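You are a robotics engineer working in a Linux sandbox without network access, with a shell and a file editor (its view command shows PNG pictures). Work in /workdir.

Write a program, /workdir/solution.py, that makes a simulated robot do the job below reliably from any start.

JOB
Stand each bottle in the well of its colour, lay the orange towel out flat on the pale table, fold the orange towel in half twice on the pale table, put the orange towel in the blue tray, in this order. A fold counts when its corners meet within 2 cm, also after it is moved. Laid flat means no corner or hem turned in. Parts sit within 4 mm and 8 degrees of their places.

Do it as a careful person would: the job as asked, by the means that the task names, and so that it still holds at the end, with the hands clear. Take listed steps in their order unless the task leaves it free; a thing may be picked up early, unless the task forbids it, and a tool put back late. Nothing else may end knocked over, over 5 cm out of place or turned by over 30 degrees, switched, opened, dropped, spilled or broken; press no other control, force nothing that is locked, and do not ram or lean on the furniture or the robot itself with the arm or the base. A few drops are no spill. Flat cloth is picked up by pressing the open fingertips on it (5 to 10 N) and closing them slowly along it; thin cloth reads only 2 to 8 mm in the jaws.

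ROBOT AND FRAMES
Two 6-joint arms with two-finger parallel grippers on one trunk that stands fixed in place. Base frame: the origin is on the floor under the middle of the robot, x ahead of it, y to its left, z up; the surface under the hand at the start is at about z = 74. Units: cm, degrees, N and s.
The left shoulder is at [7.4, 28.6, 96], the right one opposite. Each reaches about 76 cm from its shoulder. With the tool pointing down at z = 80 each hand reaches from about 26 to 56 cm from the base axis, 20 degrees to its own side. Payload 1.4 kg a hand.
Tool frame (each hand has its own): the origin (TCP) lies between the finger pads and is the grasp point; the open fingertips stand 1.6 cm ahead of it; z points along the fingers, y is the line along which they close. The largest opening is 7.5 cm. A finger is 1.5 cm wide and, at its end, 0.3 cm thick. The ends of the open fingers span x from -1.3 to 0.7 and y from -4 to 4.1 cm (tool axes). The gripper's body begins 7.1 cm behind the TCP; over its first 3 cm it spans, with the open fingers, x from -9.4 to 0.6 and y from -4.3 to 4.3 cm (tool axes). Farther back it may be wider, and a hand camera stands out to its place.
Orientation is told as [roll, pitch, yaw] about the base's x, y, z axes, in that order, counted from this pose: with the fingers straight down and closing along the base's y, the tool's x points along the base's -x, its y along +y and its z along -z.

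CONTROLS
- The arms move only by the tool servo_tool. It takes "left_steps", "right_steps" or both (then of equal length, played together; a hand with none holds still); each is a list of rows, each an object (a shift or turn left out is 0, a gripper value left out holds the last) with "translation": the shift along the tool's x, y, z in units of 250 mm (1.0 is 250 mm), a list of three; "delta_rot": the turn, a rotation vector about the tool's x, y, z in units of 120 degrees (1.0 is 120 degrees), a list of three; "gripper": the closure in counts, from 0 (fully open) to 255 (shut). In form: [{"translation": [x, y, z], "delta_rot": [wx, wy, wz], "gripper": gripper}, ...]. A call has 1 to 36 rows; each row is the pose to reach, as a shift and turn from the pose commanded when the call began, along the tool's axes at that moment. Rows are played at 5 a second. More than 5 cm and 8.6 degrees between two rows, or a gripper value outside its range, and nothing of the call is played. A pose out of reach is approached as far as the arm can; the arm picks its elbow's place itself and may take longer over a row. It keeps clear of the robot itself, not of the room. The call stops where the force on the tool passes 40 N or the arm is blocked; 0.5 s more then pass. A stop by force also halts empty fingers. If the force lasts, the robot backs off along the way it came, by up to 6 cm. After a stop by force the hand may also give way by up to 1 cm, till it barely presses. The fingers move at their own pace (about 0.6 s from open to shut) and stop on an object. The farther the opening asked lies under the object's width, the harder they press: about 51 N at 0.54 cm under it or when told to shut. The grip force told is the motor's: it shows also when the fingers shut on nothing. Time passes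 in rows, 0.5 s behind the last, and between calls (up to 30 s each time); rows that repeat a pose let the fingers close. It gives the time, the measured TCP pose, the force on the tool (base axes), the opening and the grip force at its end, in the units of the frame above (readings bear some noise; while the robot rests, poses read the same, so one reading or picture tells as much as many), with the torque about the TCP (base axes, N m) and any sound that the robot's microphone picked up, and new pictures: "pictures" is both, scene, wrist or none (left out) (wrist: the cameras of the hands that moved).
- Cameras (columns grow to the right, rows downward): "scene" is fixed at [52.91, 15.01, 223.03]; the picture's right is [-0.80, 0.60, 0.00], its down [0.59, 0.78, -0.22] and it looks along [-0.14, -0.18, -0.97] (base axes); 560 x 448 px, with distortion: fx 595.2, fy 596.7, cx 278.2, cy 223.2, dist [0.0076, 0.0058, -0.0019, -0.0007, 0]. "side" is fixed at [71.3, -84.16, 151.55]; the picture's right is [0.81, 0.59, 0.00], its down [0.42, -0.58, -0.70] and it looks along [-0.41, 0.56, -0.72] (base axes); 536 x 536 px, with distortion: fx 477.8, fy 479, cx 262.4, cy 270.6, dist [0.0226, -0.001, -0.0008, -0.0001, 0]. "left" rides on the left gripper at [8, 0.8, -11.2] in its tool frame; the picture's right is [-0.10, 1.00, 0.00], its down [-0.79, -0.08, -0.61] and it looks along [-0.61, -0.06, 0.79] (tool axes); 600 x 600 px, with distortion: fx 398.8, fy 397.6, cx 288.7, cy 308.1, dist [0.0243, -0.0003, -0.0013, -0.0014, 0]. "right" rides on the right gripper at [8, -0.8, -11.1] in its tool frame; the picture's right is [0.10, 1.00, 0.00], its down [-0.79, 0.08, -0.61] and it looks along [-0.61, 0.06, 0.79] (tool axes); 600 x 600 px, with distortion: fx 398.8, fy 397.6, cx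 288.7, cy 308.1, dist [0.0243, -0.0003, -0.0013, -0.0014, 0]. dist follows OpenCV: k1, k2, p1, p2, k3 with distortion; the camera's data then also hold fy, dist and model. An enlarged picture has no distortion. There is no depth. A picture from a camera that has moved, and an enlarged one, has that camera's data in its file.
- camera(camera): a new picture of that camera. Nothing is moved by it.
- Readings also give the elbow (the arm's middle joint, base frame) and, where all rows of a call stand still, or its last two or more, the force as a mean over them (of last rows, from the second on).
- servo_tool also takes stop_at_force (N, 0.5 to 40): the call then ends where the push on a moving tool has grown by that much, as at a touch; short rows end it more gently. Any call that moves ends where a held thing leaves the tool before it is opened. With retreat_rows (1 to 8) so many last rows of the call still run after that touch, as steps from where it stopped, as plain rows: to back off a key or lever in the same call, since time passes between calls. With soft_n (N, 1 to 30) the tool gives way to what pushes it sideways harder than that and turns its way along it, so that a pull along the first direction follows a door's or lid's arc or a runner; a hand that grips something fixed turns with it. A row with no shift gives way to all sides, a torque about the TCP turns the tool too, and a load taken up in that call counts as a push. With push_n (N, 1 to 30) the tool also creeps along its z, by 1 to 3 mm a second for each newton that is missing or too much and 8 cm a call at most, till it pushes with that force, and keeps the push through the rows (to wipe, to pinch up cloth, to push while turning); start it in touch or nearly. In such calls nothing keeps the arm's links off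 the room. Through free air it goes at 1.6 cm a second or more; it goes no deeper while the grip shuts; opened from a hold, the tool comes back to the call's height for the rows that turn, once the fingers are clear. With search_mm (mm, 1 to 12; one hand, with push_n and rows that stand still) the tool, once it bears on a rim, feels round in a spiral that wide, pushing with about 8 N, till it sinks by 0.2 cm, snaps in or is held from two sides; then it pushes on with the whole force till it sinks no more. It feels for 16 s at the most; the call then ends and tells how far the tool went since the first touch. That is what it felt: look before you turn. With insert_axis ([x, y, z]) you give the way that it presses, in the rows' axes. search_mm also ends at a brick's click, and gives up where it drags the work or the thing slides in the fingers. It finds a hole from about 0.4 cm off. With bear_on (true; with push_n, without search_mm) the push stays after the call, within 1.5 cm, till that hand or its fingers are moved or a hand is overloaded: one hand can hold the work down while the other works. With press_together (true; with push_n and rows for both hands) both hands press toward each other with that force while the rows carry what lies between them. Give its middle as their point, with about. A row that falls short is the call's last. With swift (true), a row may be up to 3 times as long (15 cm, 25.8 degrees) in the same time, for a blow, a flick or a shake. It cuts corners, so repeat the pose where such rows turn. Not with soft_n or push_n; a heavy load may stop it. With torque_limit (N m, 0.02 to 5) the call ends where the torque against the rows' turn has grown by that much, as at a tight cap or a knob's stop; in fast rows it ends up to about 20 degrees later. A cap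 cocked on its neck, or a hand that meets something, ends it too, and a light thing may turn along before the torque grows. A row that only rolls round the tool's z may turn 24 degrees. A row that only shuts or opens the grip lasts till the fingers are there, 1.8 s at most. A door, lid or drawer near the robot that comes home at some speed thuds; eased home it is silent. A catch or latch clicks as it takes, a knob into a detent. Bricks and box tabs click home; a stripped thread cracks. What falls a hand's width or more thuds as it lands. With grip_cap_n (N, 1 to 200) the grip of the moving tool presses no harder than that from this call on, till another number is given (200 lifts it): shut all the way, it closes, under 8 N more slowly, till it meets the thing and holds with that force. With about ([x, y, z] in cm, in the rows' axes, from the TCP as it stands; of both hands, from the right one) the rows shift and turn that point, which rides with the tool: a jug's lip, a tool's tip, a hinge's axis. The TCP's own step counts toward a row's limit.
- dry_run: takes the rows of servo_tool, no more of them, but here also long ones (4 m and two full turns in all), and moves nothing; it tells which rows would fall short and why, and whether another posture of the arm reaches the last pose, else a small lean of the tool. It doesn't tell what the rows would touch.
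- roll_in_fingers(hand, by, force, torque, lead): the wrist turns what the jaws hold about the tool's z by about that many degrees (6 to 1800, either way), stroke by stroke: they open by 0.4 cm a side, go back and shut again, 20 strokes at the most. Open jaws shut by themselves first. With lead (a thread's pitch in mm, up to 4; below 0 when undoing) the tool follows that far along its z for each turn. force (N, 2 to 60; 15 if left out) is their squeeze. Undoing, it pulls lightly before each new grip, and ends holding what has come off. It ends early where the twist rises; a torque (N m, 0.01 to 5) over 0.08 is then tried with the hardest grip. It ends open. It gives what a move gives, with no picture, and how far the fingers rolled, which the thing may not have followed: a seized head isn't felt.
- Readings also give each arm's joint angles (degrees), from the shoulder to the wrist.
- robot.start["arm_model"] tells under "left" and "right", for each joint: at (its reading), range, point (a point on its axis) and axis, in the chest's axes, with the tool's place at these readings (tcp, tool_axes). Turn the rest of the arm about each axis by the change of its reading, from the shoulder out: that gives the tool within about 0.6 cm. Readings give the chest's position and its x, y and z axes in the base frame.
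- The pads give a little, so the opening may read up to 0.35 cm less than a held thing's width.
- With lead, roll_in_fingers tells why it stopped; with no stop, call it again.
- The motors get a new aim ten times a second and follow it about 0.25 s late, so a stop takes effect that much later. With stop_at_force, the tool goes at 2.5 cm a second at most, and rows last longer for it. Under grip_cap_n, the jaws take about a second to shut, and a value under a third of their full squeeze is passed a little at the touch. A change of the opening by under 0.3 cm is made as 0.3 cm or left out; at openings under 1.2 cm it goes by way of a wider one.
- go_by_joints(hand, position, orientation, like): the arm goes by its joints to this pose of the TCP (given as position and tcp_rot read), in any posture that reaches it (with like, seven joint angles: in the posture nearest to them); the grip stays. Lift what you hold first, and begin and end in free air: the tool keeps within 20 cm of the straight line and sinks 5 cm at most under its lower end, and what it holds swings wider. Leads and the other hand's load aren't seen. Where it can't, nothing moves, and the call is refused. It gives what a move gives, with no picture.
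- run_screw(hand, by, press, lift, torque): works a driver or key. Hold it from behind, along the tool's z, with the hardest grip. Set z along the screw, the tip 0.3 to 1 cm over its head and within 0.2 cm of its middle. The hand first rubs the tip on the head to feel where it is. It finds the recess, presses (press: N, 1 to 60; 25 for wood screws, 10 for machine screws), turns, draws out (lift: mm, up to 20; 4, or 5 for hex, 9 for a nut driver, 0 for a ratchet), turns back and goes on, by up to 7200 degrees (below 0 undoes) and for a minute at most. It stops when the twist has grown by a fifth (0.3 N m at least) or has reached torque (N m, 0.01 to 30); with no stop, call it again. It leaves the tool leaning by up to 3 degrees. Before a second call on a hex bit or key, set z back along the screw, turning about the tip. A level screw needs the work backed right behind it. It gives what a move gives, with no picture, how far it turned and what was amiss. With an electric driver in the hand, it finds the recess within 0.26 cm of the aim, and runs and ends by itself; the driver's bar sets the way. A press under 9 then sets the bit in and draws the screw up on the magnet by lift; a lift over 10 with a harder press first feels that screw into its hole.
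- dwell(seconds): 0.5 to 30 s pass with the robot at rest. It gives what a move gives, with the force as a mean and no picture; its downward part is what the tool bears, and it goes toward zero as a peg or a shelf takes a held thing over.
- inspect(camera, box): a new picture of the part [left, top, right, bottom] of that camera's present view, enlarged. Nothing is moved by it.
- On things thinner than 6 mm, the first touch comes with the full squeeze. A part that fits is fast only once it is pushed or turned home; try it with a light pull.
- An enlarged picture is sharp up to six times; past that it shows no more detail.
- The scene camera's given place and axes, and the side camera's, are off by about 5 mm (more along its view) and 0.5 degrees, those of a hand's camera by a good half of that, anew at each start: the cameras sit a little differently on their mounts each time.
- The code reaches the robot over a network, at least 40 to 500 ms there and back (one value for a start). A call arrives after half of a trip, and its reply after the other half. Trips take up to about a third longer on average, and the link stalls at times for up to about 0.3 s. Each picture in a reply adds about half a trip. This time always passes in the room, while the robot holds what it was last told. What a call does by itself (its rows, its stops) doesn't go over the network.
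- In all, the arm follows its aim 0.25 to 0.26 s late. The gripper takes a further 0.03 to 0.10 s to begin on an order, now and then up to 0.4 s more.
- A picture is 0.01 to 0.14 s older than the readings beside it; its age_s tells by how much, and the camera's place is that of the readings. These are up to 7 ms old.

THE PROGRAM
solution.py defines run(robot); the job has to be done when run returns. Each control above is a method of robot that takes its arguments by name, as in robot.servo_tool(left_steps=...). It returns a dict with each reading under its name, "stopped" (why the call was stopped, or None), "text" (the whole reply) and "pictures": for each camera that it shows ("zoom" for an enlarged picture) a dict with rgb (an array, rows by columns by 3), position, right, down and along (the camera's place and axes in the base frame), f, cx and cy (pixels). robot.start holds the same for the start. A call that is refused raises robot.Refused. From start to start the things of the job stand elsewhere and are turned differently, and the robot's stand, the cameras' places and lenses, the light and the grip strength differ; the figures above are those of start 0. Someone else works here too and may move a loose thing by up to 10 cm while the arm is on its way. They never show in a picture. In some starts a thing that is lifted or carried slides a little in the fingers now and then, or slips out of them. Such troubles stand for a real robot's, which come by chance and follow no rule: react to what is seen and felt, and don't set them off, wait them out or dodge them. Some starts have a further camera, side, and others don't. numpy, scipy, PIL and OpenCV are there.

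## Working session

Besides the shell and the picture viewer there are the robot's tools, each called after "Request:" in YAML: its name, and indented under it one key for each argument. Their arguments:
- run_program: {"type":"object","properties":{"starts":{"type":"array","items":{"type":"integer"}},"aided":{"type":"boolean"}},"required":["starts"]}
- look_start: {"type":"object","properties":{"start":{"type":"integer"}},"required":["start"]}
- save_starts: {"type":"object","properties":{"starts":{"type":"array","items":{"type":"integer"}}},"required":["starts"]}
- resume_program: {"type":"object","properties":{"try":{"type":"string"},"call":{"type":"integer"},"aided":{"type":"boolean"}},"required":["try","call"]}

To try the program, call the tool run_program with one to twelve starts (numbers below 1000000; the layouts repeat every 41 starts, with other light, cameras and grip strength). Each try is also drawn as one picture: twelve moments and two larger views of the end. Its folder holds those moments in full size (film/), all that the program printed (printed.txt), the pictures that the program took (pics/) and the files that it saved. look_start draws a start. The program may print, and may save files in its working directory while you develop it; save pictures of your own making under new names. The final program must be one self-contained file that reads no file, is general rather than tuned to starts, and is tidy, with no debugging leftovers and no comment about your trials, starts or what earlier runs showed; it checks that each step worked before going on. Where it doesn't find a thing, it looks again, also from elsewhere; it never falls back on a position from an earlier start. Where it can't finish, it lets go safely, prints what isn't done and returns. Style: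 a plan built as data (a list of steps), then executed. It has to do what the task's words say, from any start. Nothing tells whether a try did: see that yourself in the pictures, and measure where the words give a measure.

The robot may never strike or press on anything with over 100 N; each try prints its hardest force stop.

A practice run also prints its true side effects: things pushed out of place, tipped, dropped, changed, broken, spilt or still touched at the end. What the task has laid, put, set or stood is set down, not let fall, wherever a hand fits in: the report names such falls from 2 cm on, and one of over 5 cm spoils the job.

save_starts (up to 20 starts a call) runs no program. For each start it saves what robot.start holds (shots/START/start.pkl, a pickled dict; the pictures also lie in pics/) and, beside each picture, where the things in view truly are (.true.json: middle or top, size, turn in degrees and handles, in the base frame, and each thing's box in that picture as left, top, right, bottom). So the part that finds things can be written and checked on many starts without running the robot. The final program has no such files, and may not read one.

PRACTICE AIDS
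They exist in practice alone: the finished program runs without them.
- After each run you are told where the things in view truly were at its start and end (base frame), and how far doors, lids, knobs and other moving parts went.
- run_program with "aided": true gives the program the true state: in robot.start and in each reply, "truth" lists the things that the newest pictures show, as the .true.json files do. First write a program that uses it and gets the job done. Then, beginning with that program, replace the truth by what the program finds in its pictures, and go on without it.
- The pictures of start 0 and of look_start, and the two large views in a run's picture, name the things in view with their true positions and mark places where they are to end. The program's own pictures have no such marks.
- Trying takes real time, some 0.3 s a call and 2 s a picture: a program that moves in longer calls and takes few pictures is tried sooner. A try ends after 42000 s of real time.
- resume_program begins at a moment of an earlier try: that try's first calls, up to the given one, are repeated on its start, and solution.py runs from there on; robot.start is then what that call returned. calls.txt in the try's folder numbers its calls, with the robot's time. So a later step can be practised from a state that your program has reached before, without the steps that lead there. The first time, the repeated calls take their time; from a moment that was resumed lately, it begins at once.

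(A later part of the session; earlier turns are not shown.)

View /workdir/viz/a.jpg

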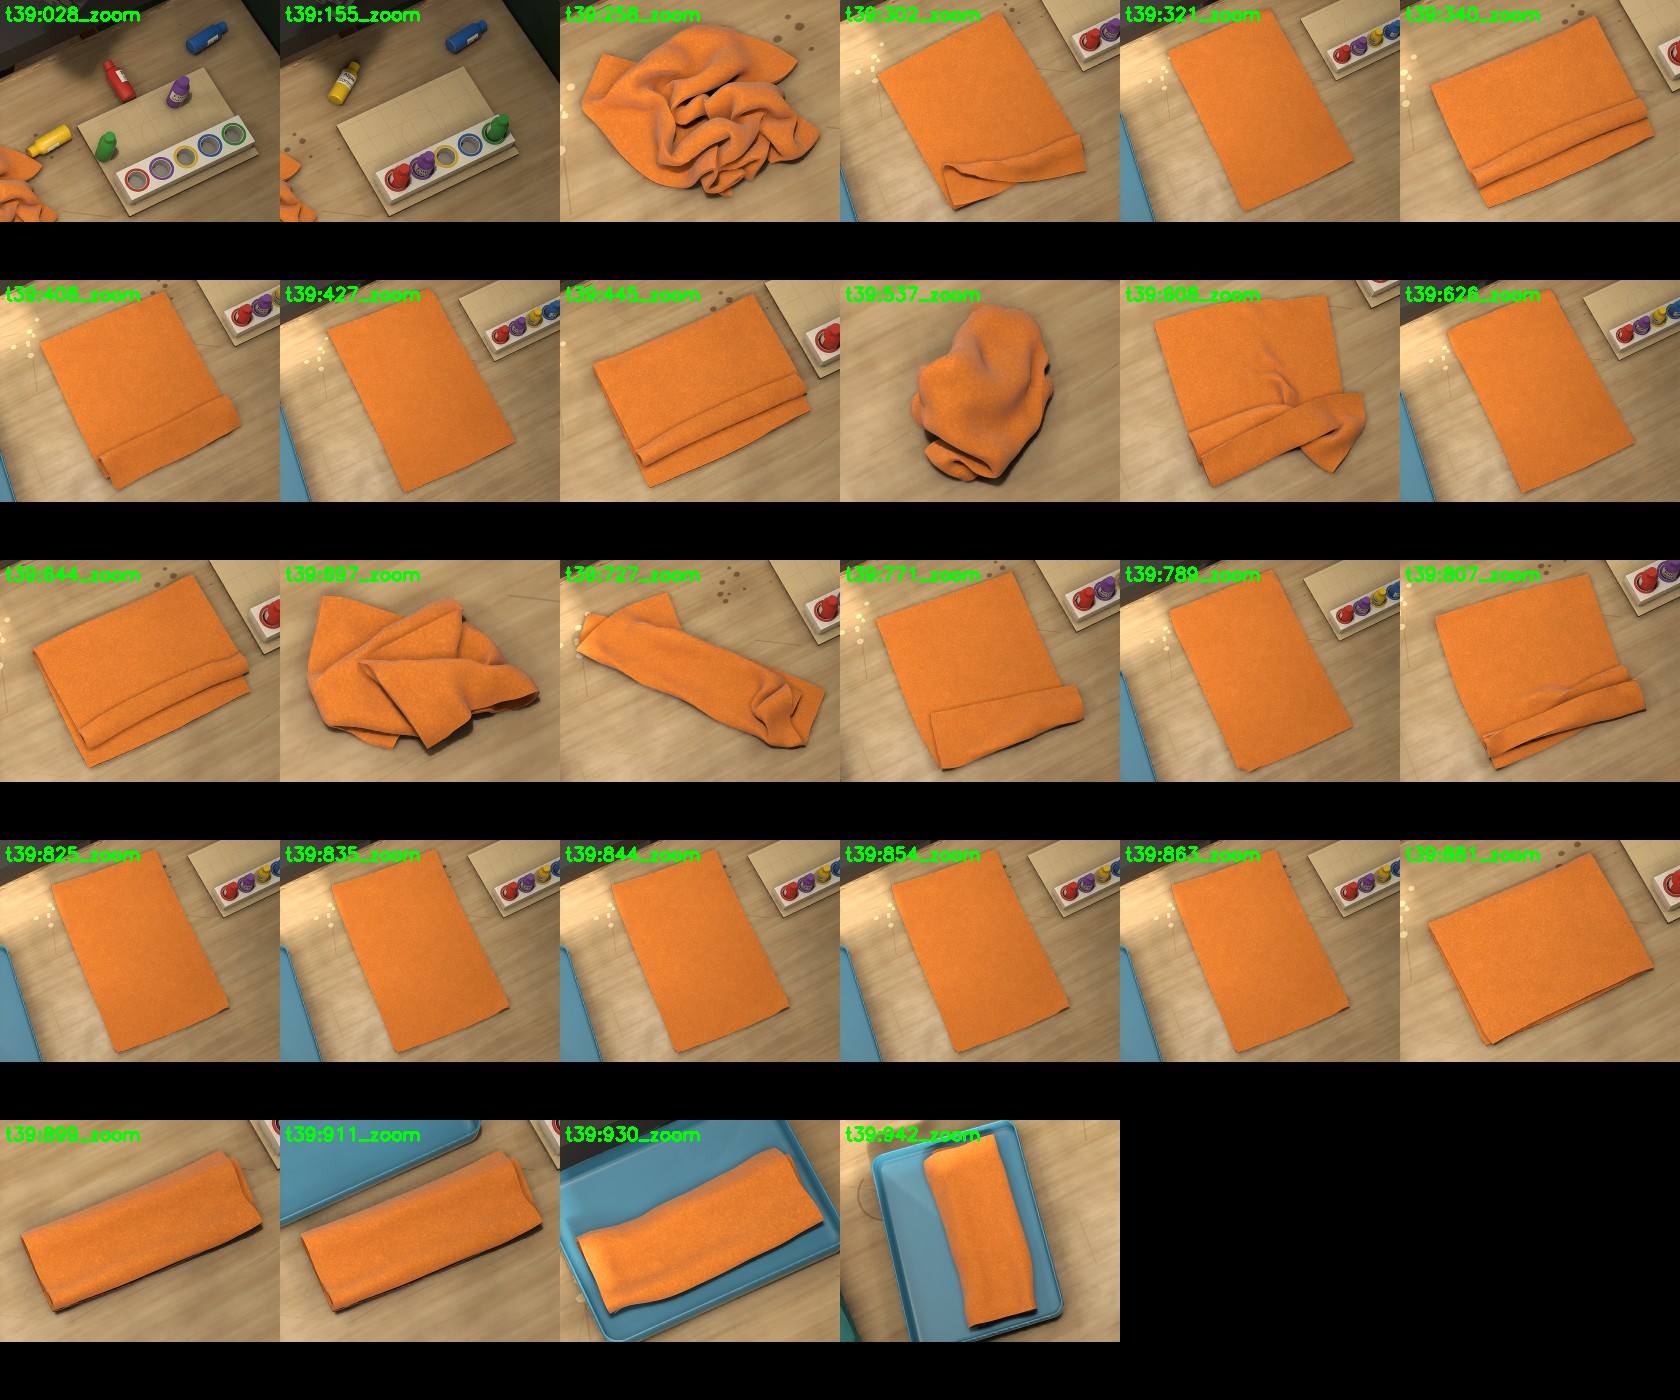

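```bash
cd /workdir; ls runs/092_start39/pics/*.png | xargs -n1 basename | awk -F_ '($1>=321&&$1<=340)||($1>=825&&$1<=881)' | tr '\n' ' '; ls runs/092_start39/film; awk '$1>=286 && $1<=312' runs/092_start39/calls.txt | tr '\n' ';'
```

```text
321_zoom.png 324_left.png 325_right.png 331_zoom.png 339_scene.png 340_zoom.png 825_zoom.png 834_scene.png 835_zoom.png 843_scene.png 844_zoom.png 853_scene.png 854_zoom.png 862_scene.png 863_zoom.png 866_left.png 867_right.png 873_zoom.png 880_scene.png 881_zoom.png 00_0s.png
01_69s.png
02_209s.png
03_417s.png
04_668s.png
05_877s.png
06_1256s.png
07_1609s.png
08_1727s.png
09_1796s.png
10_1885s.png
11_1908s.png
286 503.5 s camera;287 505.4 s servo_tool;288 509.1 s servo_tool;289 512.8 s servo_tool;290 514.5 s servo_tool;291 517.1 s servo_tool;292 517.3 s inspect;293 521.3 s servo_tool;294 523.2 s servo_tool;295 524.9 s servo_tool;296 528.8 s servo_tool;297 530.1 s servo_tool;298 533.2 s servo_tool;299 533.5 s camera;300 534.0 s inspect;301 537.6 s servo_tool;302 538.9 s servo_tool;303 540.8 s servo_tool;304 544.3 s servo_tool;305 545.5 s servo_tool;306 550.4 s servo_tool;307 555.0 s servo_tool;308 555.2 s camera;309 559.2 s servo_tool;310 559.4 s camera;311 565.1 s servo_tool;312 567.2 s servo_tool;
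```

```bash
cd /workdir; python3 dev/m1.py 4 440 092_start39:324,325,331,340,866,867,873,881; cat > /tmp/t39.py <<'EOF'
import sys; sys.path.insert(0,'/workdir/dev')
from off import *
o=Off('092_start39')
for h,a in o.rig.arms.items(): print(h,a.errors)
for z,l,r in ((321,324,325),(427,430,431),(626,629,630),(863,866,867)):
    s=fit_sheet(find_towel(o.view(z),nothing));print(z,s.corners[:,:2].ravel(),s.sides)
    for n,h in ((l,'left'),(r,'right')):
        o.view(n);a=o.rig.arms[h];print('   ',h,a.tip,yaw_of(a.pose.R).round(),a.pose.R[:,2],inverse(h,a.read))
EOF
python3 /tmp/t39.py
```

```text
left [ 2.59  0.22  0.68  1.85  0.41 -0.05 -0.04  0.53  0.63  0.13 -0.33 -0.1   0.14  0.14 -0.11  0.02]
right [ 1.84 -0.44  0.15 -4.69  2.26 -1.18  0.03  0.45  0.55  0.13  0.15  0.33  0.01 -0.01 -0.18 -0.08]
321 [ 23.7   -0.58  23.93 -29.55  68.99 -28.54  68.65   0.83] [28.97 45.07 29.37 44.98]
    left [24.78 -3.36 79.51] -90.0 [ 0.06 -0.   -1.  ] [-67.38  39.45  89.37  46.48   2.64 -24.89]
    right [ 24.91 -26.76  79.74] -89.0 [ 0.05  0.4  -0.92] [-25.53   8.14 148.49  35.51  20.38 -62.59]
427 [ 23.94   0.09  23.7  -28.37  68.98 -27.94  68.88   1.38] [28.46 45.29 29.32 44.97]
    left [25.01 -2.17 79.45] -91.0 [ 0.05  0.   -1.  ] [-66.29  37.73  92.52  45.25   2.21 -27.03]
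    right [ 24.87 -25.57  79.73] -90.0 [ 0.05  0.4  -0.92] [-22.54   6.57 150.4   33.61  20.86 -66.82]
626 [ 23.71  -1.19  23.96 -29.75  68.71 -29.39  68.94  -0.01] [28.56 44.76 29.38 45.24]
    left [24.73 -4.41 79.54] -90.0 [ 0.05 -0.11 -0.99] [-66.58  36.12  94.21  39.47  -0.77 -25.59]
    right [ 24.83 -26.81  79.39] -89.0 [ 0.05  0.31 -0.95] [-21.76   4.27 150.45  33.71  15.69 -67.58]
863 [ 24.69  -1.2   22.93 -29.57  68.32 -31.94  69.42  -2.84] [28.42 45.46 29.12 44.76]
    left [25.5  -4.21 79.5 ] -96.0 [ 0.1  -0.59 -0.8 ] [-60.1   18.41 130.48  -6.79 -13.98 -34.11]
    right [ 24.11 -27.19  79.16] 84.0 [ 0.13 -0.32 -0.94] [ 36.11   8.48 147.01  34.98 -21.61  46.72]
```

View /workdir/viz/a.jpg

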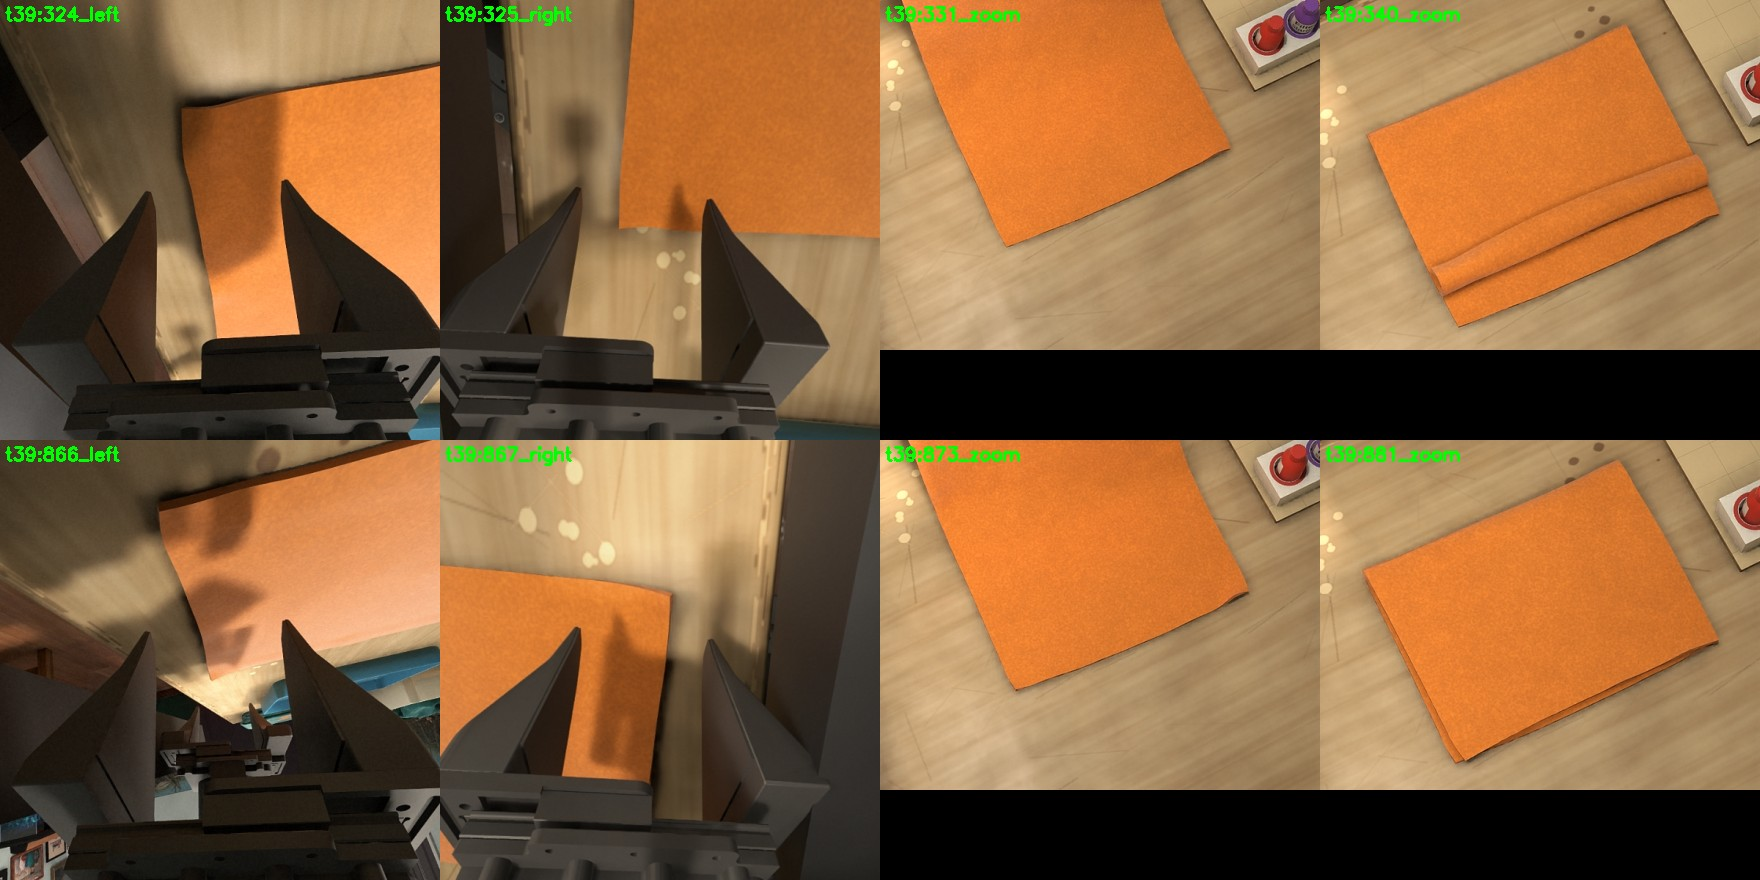

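```bash
cd /workdir && ls && cmp solution.py final_092.py && echo same; diff -rq src src_bak092; wc -l src/*.py
```

```text
dev
final_092.py
pics
runs
shots
solution.py
src
src_bak050
src_bak055
src_bak056
src_bak058
src_bak059
src_bak060
src_bak061
src_bak062
src_bak063
src_bak066
src_bak068
src_bak069
src_bak070
src_bak071
src_bak072
src_bak074
src_bak076
src_bak077
src_bak078
src_bak079
src_bak080
src_bak081
src_bak082
src_bak085
src_bak086
src_bak090
src_bak091
src_bak091b
src_bak092
start0
viz
same
Files src/p4_see.py and src_bak092/p4_see.py differ
Files src/p8_towel.py and src_bak092/p8_towel.py differ
     1 src/all.py
    57 src/cy2.py
    54 src/cyc.py
    79 src/dbg.py
    22 src/e1.py
    22 src/e2.py
    26 src/e3.py
    12 src/gj.py
    74 src/lib0.py
   105 src/old_p6.py
   522 src/p1_base.py
   197 src/p2_reach.py
   150 src/p3_calibrate.py
   356 src/p4_see.py
   398 src/p5_bottles.py
   143 src/p6_towel_see.py
   208 src/p7_cloth.py
   759 src/p8_towel.py
   114 src/p9_job.py
    23 src/pat.py
     7 src/pv.py
    13 src/res.py
    57 src/t1.py
    14 src/t10.py
    11 src/t11.py
    23 src/t12.py
    29 src/t13.py
     5 src/t14.py
     9 src/t15.py
    19 src/t16.py
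     7 src/t17.py
     5 src/t18.py
     5 src/t19.py
    27 src/t2.py
    30 src/t20.py
    26 src/t21.py
    42 src/t22.py
    40 src/t23.py
    38 src/t24.py
    21 src/t25.py
    19 src/t26.py
    19 src/t27.py
    22 src/t28.py
     5 src/t29.py
    40 src/t3.py
    15 src/t30.py
    42 src/t4.py
    40 src/t5.py
    35 src/t6.py
    37 src/t7.py
    19 src/t8.py
    15 src/t9.py
     2 src/tb.py
    29 src/tcommon.py
    18 src/te.py
    30 src/tfold.py
    51 src/tl.py
     6 src/tp.py
     2 src/tt.py
     2 src/tv.py
     2 src/tw.py
     7 src/var.py
  4207 total
```

```bash
cd /workdir && diff -ru src_bak092 src | head -300
```

```text
diff -ru src_bak092/p4_see.py src/p4_see.py
--- src_bak092/p4_see.py	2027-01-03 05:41:26.760945188 +0000
+++ src/p4_see.py	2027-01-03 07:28:38.780241320 +0000
@@ -27,10 +27,16 @@
     return -np.diff(np.log(blurred(view.rgb, 0.7) * view.balance + 8), axis=-1) - [0.04, 0.08]
 
 
+def overexposure(view):
+    """From 0 to 1, how near the red of each pixel is to the most that the camera gives."""
+    red = view.rgb[..., 0].astype(np.float32)
+    return np.clip((red - np.clip(np.percentile(red[::4, ::4], 99.5), 220, 245) + 20) / 15, 0, 1)
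+
+
 def coloured(view, colour, strength=1.0):
     hue, tolerance, least = HUES[colour]
     # Where strong light overexposes the towel, it pales and turns yellowish.
-    tints, glare = tint(view), np.clip((view.rgb[..., 0] - 225.0) / 15, 0, 1) * (colour == "orange")
+    tints, glare = tint(view), overexposure(view) if colour == "orange" else 0
     return ((abs(wrapped(bearing(tints) - hue - 5 * glare)) < tolerance + 5 * glare)
             & (norm(tints) > strength * least - 0.18 * glare))
 
@@ -269,7 +275,7 @@
 def find_tray(view, hidden):
     """An arm or the towel may cut the tray's picture in pieces, but not every piece need be one of them."""
     region = hull_mask(view.rgb.shape, view.pixel(TABLE.corners())) & ~behind_plate(view)
-    hidden = hidden | coloured(view, "orange") | behind_plate(view)
+    hidden = hidden(view.table_points()) | coloured(view, "orange") | behind_plate(view)
     scale = view.K[0, 0] / (view.pose.p[2] - TABLE_Z)
     parts = patches(morph(coloured(view, "pale blue") & region, cv2.MORPH_OPEN, 2), 12 * scale ** 2)
     if not parts or parts[0].sum() < 80 * scale ** 2:
@@ -296,7 +302,7 @@
 
     def __init__(self):
         self.wall = self.board = self.tray = self.tray_home = self.holder = self.held = None
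-        self.bottles, self.calibrated = {}, False
+        self.bottles, self.doubted, self.calibrated = {}, [], False
         self.tries, self.missed, self.unseen = Counter(), Counter(), Counter()
         # Points of the towel, its outline and its top layer's, and how it was last handled.
         self.cloth, self.towel, self.top = np.zeros((0, 3)), None, None
diff -ru src_bak092/p8_towel.py src/p8_towel.py
--- src_bak092/p8_towel.py	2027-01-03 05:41:26.761917510 +0000
+++ src/p8_towel.py	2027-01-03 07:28:38.777790176 +0000
@@ -5,10 +5,6 @@
 TRAY_RIM = np.vstack(np.linspace(*(np.roll(rectangle(*TRAY_SIZE[:2]), k, 0) for k in (0, 1)), 16)[1:-1])
 
 
-def see_tray(rig, view):
-    return find_tray(view, behind_arms(rig, view.table_points()))
-
-
 def survey_towel(rig, room):
     """With the arms out of the way, find the tray and the towel's outline, and check the bottles."""
     raise_hands(rig, room.obstacles())
@@ -21,7 +17,7 @@
         room.bottles = {}
         survey_bench(rig, room)
     with contextlib.suppress(Trouble):
-        room.tray = first_found(partial(see_tray, rig), [whole], views_from_elsewhere(rig, room))
+        room.tray = first_found(partial(find_tray, hidden=hidden), [whole], views_from_elsewhere(rig, room))
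     rough = first_found(partial(find_towel, hidden=hidden), [whole], views_from_elsewhere(rig, room))
     view = view_of(rig, room, np.vstack([rough.points[::8] + way for way in circle(3, count=8)]))
     room.towel = find_towel(view, hidden, room.layers * LAYER)
@@ -65,6 +61,24 @@
     return cost.min(), chosen(ways, cost.argmin())
 
 
+def break_off(room, thing, point):
+    """Break off because a thing seems to have left a point, unless it was found there again after that."""
+    if all(norm(point - doubted) > 1 for doubted in room.doubted):
+        room.doubted.append(point)
+        raise Trouble(f"the {thing} is not where it was")
+
+
+def confirm_tray(rig, room):
+    """Make sure that the tray still stands as it did, though a hovering hand hides a part of it."""
+    view = rig.look_around(room.tray.p, 26)
+    for depth, wrong in ((2, wooden(view)), (-2.4, coloured(view, "pale blue"))):
+        probes = placed(room.tray, TRAY_RIM * (1 - 2 * depth / TRAY_SIZE) + 2.8 * UP)
+        wrong = sample(morph(wrong & ~behind_plate(view), cv2.MORPH_OPEN, 2), view.pixel(probes)) > 0.5
+        dbg("confirm tray", depth, np.sum(wrong & ~behind_arms(rig, probes)))  #dbg
+        if np.sum(wrong & ~behind_arms(rig, probes)) > 3:
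+            break_off(room, "tray", room.tray.p)
+
+
 def move_tray(rig, room, goal):
     """Grip a long wall of the tray, and slide the tray to its goal, or as far as the wrist can turn."""
     hand, tray, obstacles = "right", room.tray, room.obstacles(but=["tray"])
@@ -83,10 +97,7 @@
         raise Trouble("the tray's wall is out of reach")
     start, *way = (chosen(ways, (best, k)) for k in range(last + 1))
     hover(rig, {hand: start}, room.obstacles(), 5.0)
-    with contextlib.suppress(Trouble):
-        room.tray = see_tray(rig, rig.look(TABLE.corners()))
-    if not tray_is_at(room, tray, 2):
-        raise Trouble("the tray is not where it was")
+    confirm_tray(rig, room)
     room.tray_home = room.tray_home or tray
     rig.go(hand, start, stop_at_force=15)
     rig.set_jaws([hand], 0.0, rest=2)
@@ -143,7 +154,7 @@
         seen = view.shows(probes).all(0)
         dbg("confirm", hand, depth, seen.sum(), np.sum(sample(wrong, view.pixel(probes)).min(0) > 0.5))  #dbg
         if np.sum(sample(wrong, view.pixel(probes)).min(0) > 0.5) > 0.3 * seen.sum() + 3:
-            raise Trouble("the towel is not where it was")
+            break_off(room, "towel", point)
 
 
 def take_corners(rig, room, corners, pinches, then, freedom):
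@@ -717,7 +728,7 @@
 
 def left_lying(view, end, side):
     """Whether a layer still lies on the table under a lifted end of the folded towel."""
-    probes = placed(end, at_height(combinations(np.linspace(1.2, 2.4, 7), side * np.linspace(0.3, 3.3, 16)).T, 0.5))
+    probes = placed(end, at_height(combinations(np.linspace(0.6, 1.8, 7), side * np.linspace(0.3, 3.3, 16)).T, 0.5))
     dbg("left lying", side, np.mean(sample(coloured(view, "orange", 1.1), view.pixel(probes))))  #dbg
     return np.mean(sample(coloured(view, "orange", 1.1), view.pixel(probes))) > 0.3
 
```

```bash
cd /workdir && cat src/p7_cloth.py | grep -v '#dbg'
```

```text
# ---------------------------------------------------------------- handling cloth

EMPTY_JAWS = 0.03
SPLAY = 36.0
FIRST_LIFT = 3.5 * UP
TILTS = np.hstack([combinations(*[range(-105, 106, 15)] * 3), combinations(*[range(-10, 11, 5)] * 3)]).T
TILTS = TILTS[norm(TILTS) <= 106]
PLATE_BERTH = OWN_BODY[0]._replace(rounding=1.5)

# One finger pins the cloth at the anchor. The other starts outside it, lower by the tilt, and
# sweeps along the bearing inward.
Pinch = namedtuple("Pinch", "anchor inward opening tilt")


def best_pair(poses, costs):
    """The least cost for one or both hands, and the pose or row of poses that each takes for it."""
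    if len(poses) == 1:
        (hand, total), = costs.items()
        return total.min(), {hand: chosen(poses[hand], total.argmin())}
    few = {hand: np.argsort(costs[hand])[:90] for hand in HANDS}
    (left, radii), (right, _) = (arm_balls(hand, chosen(poses[hand], few[hand]), HAND_ROOM)
                                 for hand in HANDS)
    gap = norm(left[:, None, ..., :7, None, :] - right[..., None, :7, :]) - radii[:7, None] - radii[:7]
    total = (costs["left"][few["left"], None] + costs["right"][few["right"]]
             + tightness(gap.reshape(*gap.shape[:2], -1).min(-1)))
    picks = np.unravel_index(total.argmin(), total.shape)
    return total.min(), {hand: chosen(poses[hand], few[hand][k]) for hand, k in zip(HANDS, picks)}


def to_inner_finger(pinch, R):
    return R[..., 1] * np.sign(R[..., 1] @ heading(pinch.inward))[..., None]


def closed_to(pinch, pose, width):
    """The pose at which jaws that have closed to this width keep to the anchor and to the table."""
    return shifted(pose, (pinch.opening - width) / 2 * to_inner_finger(pinch, pose.R) * [1, 1, -1])


def plan_pinches(rig, pinches, obstacles, freedom, then=None, yaws=(90, -90), leans=range(-30, 43, 6),
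                 play=20):
    """The cost and the hands' poses for their pinches.

    freedom tells how far the jaws may turn. then gives each hand a motion that is to follow, and
    play how far they may turn during that.
    """
    off, flip, lean = combinations(freedom * np.arange(-2, 3) / 1.5, yaws, leans)
    poses, costs, obstacles = {}, {}, obstacles + [PLATE_BERTH]
    for hand, pinch in pinches.items():
        R = (attitude(pinch.inward + flip + off, 0, -np.sign(flip) * pinch.tilt)
             @ turn_by(np.outer(lean, [0, -1, 0])))
        tips = pinch.anchor - pinch.opening / 2 * to_inner_finger(pinch, R)
        # A leaning finger stands on one corner of its end.
        tips += 0.5 * R[..., 0] * np.clip(3 * R[:, 2:, 0], -1, 1)
        poses[hand] = low = tip_pose(tips, R)
        other = rig.arms[opposite(hand)].aim if len(pinches) == 1 else None
        costs[hand] = (off / freedom) ** 2 + (lean / 25) ** 2 + sum(
            awkwardness(rig, hand, pose, obstacles, opening, other) / 2.5 for pose, opening in (
                (aloft(low), pinch.opening), (shifted(low, 7 * UP), pinch.opening),
                (low, pinch.opening), (closed_to(pinch, low, 1.0), 1.0)))
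        if then:
            later = awkwardness(rig, hand, joined(then[hand], low), obstacles)
            change = np.hypot(np.subtract.outer(off + flip, off + flip), np.subtract.outer(lean, lean))
            costs[hand] += np.minimum((later + (change / play) ** 2).min(1), 30)
    return best_pair(poses, costs)


def hover(rig, poses, obstacles, opening):
    """Bring open hands a little over their poses, from above."""
    approach(rig, {hand: aloft(pose) for hand, pose in poses.items()}, obstacles, opening=opening)
    rig.travel({hand: [shifted(pose, z * UP) for z in (7, 5)] for hand, pose in poses.items()})


def gather(rig, hand, pinch, pose):
    """Press open fingertips on the cloth, and close them along it."""
    widths = np.r_[[pinch.opening] * 4, np.arange(pinch.opening, 1.2, -0.5), 0]
    # Rows in which a hand stands still would each wait for the fingers.
    way = {hand: [shifted(closed_to(pinch, pose, width), 0.12 * (1 - k % 2) * pose.R[:, 0])
                  for k, width in enumerate(widths)]}
    pressing = {"push_n": 6, "insert_axis": (-UP @ pose.R).tolist()}
    stopped = rig.move(way, opening=widths, **pressing)
    if stopped and rig.arms[hand].opening > pinch.opening - 1:
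        stopped = rig.move(way, opening=widths, loaded=True)
    if stopped:
        rig.set_jaws([hand], 0.0, **pressing)


def pinch_cloth(rig, pinches, poses, obstacles, thickness=EMPTY_JAWS):
    """Pinch up cloth of at least this thickness; gives where each hand's inner finger came down on it."""
    rig.travel({hand: [shifted(pose, z * UP) for z in (2.8, 1.6, 0.9, 0.4, 0)] for hand, pose in poses.items()},
               loaded=True)
    pinned = {hand: pinches[hand].anchor + rig.arms[hand].pose.p - pose.p for hand, pose in poses.items()}
    for hand, pose in poses.items():
        gather(rig, hand, pinches[hand], pose)
    if min(rig.arms[hand].opening for hand in poses) < thickness:
        let_go(rig, {hand: -heading(pinches[hand].inward) for hand in poses}, obstacles)
        raise Trouble("a pinch missed the cloth, or a layer of it")
    rig.travel({hand: [Pose(rig.arms[hand].pose.p + FIRST_LIFT, pose.R)] for hand, pose in poses.items()},
               speed=8)
    check_hold(rig, poses)
    return pinned


def holding(rig):
    return [hand for hand, arm in rig.arms.items() if EMPTY_JAWS < arm.opening < 3]


def check_hold(rig, hands):
    for hand in hands:
        if hand not in holding(rig):
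            raise Trouble(f"the {hand} hand holds no cloth")


def pursue(rig, ways, **options):
    """Lead hands through their waypoints, going on where a pose between two of them falls short."""
    hand = next(iter(ways))
    for _ in range(4):
        path = stacked([rig.arms[hand].aim] + ways[hand]).p
        stopped = rig.move(ways, **options)
        if stopped != OUT_OF_REACH:
            break
        away = norm(path - rig.arms[hand].pose.p)
        passed = np.argmin(away[:-1] + away[1:] - norm(np.diff(path, axis=0)))
        ways = {name: way[passed:] for name, way in ways.items()}
    return stopped


def carry(rig, stations, obstacles, pitching=0.5, **options):
    """Lead held cloth through stations.

    A station is ({hand: the fingertip's place with the tool's axes}, how far these may turn).
    pitching is what a turn about the line between the hands costs, as against other turns.
    """
    poses = {hand: arm.aim for hand, arm in rig.arms.items()}
    ways, obstacles = {hand: [] for hand in stations[0][0]}, obstacles + [PLATE_BERTH]
    for tips, freedom in stations:
        between = unit(tips["left"].p - tips["right"].p) if len(tips) > 1 else np.zeros(3)
        tilts = TILTS @ turn("z", -bearing(between))
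        turned = (norm(tilts) ** 2 + (pitching - 1) * (tilts @ between) ** 2) / freedom ** 2
        choices, costs = {}, {}
        for hand, tip in tips.items():
            choices[hand] = tip_pose(tip.p, turn_by(tilts) @ tip.R)
            motion = norm(inverse(hand, choices[hand]) - inverse(hand, poses[hand]))
            other = None if len(tips) > 1 else poses[opposite(hand)]
            costs[hand] = (turned + (motion / 120) ** 2
                           + awkwardness(rig, hand, choices[hand], obstacles, other=other))
        cost, best = best_pair(choices, costs)
        if np.isinf(cost):
            raise Trouble("the cloth cannot be carried there")
        poses.update(best)
        for hand in tips:
            ways[hand].append(best[hand])
    stopped = pursue(rig, ways, loaded=len(ways) > 1, **options)
    arrived = all(norm(rig.arms[hand].pose.p - way[-1].p) < 2.5 for hand, way in ways.items())
    if stopped and not arrived and (stopped == OUT_OF_REACH or "stop_at_force" not in options):
        raise Trouble(stopped)
    check_hold(rig, ways)


def station(yaws, line, ahead, height, span, splay, freedom, lean=0.0):
    """Hands over a line on the table; splay turns their jaws toward the corners' diagonals.

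    ahead, height, splay and lean are for both hands alike, or pairs for the left and the right one.
    """
    rows = np.transpose(np.broadcast_arrays(ahead, [span / 2, -span / 2], height, splay, lean))
    return {hand: Pose(placed(line, row[:3]),
                       line.R @ turn("y", -row[4]) @ attitude(yaws[hand] + HANDS[hand] * row[3]))
            for hand, row in zip(HANDS, rows) if hand in yaws}, freedom


def paired(hand, own, other):
    """A hand's own value and the other hand's, as a pair for the left and the right one."""
    return (own, other) if hand == "left" else (other, own)


def yaw_to_cloth(pinch, pose):
    return 90 * np.sign(wrapped(yaw_of(pose.R) - pinch.inward))


def let_go(rig, outward, obstacles, dabs=()):
    """Open the jaws with the inner fingers at rest, and leave each the way that its hem points.

    On their way these fingers dab the hem down, at the given distances.
    """
    aims, widths = {hand: rig.arms[hand].aim for hand in outward}, np.arange(1.5, 5.6)

    def leg(hand, width, along, rise):
        aim = aims[hand]
        drift = aim.R[:, 1] * np.sign(aim.R[:, 1] @ outward[hand])
        pose = shifted(aim, drift * (width - 0.5) / 2 + along * outward[hand] + rise * UP)
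        lowest = placed(pose, FINGERTIP)[2] - abs(drift[2]) * width / 2
        return shifted(pose, max(TABLE_Z + 0.9 - lowest, 0) * UP)

    def room_along(hand, way):
        return min(clearance(hand, stacked(way), obstacles + [PLATE_BERTH], widths[-1]).min(), 0.3)

    rig.move({hand: [leg(hand, w, 0, 0) for w in widths] for hand in aims}, opening=widths, loaded=True)
    # A hem that is to be dabbed at its very end is first left free to spring open.
    path = [(0, 2.2), (dabs[0] - 1, 1)] if dabs and dabs[0] > 1 else []
    path += [(at + 0.2 * k, rise) for at in dabs for k, rise in enumerate((0.2, -1.1, -1.1, 0.3))]
    path += [(dabs[-1] + 1, 2), (dabs[-1] + 1.2, 4)] if dabs else [(0.6, 0.3), (1, 2), (1.5, 4)]
    rig.move({hand: max(([leg(hand, widths[-1], share * along, rise) for along, rise in path]
                         for share in (1, 0.5, 0)), key=partial(room_along, hand)) for hand in aims},
             speed=8, loaded=True)
    raise_hands(rig, obstacles, outward)
```

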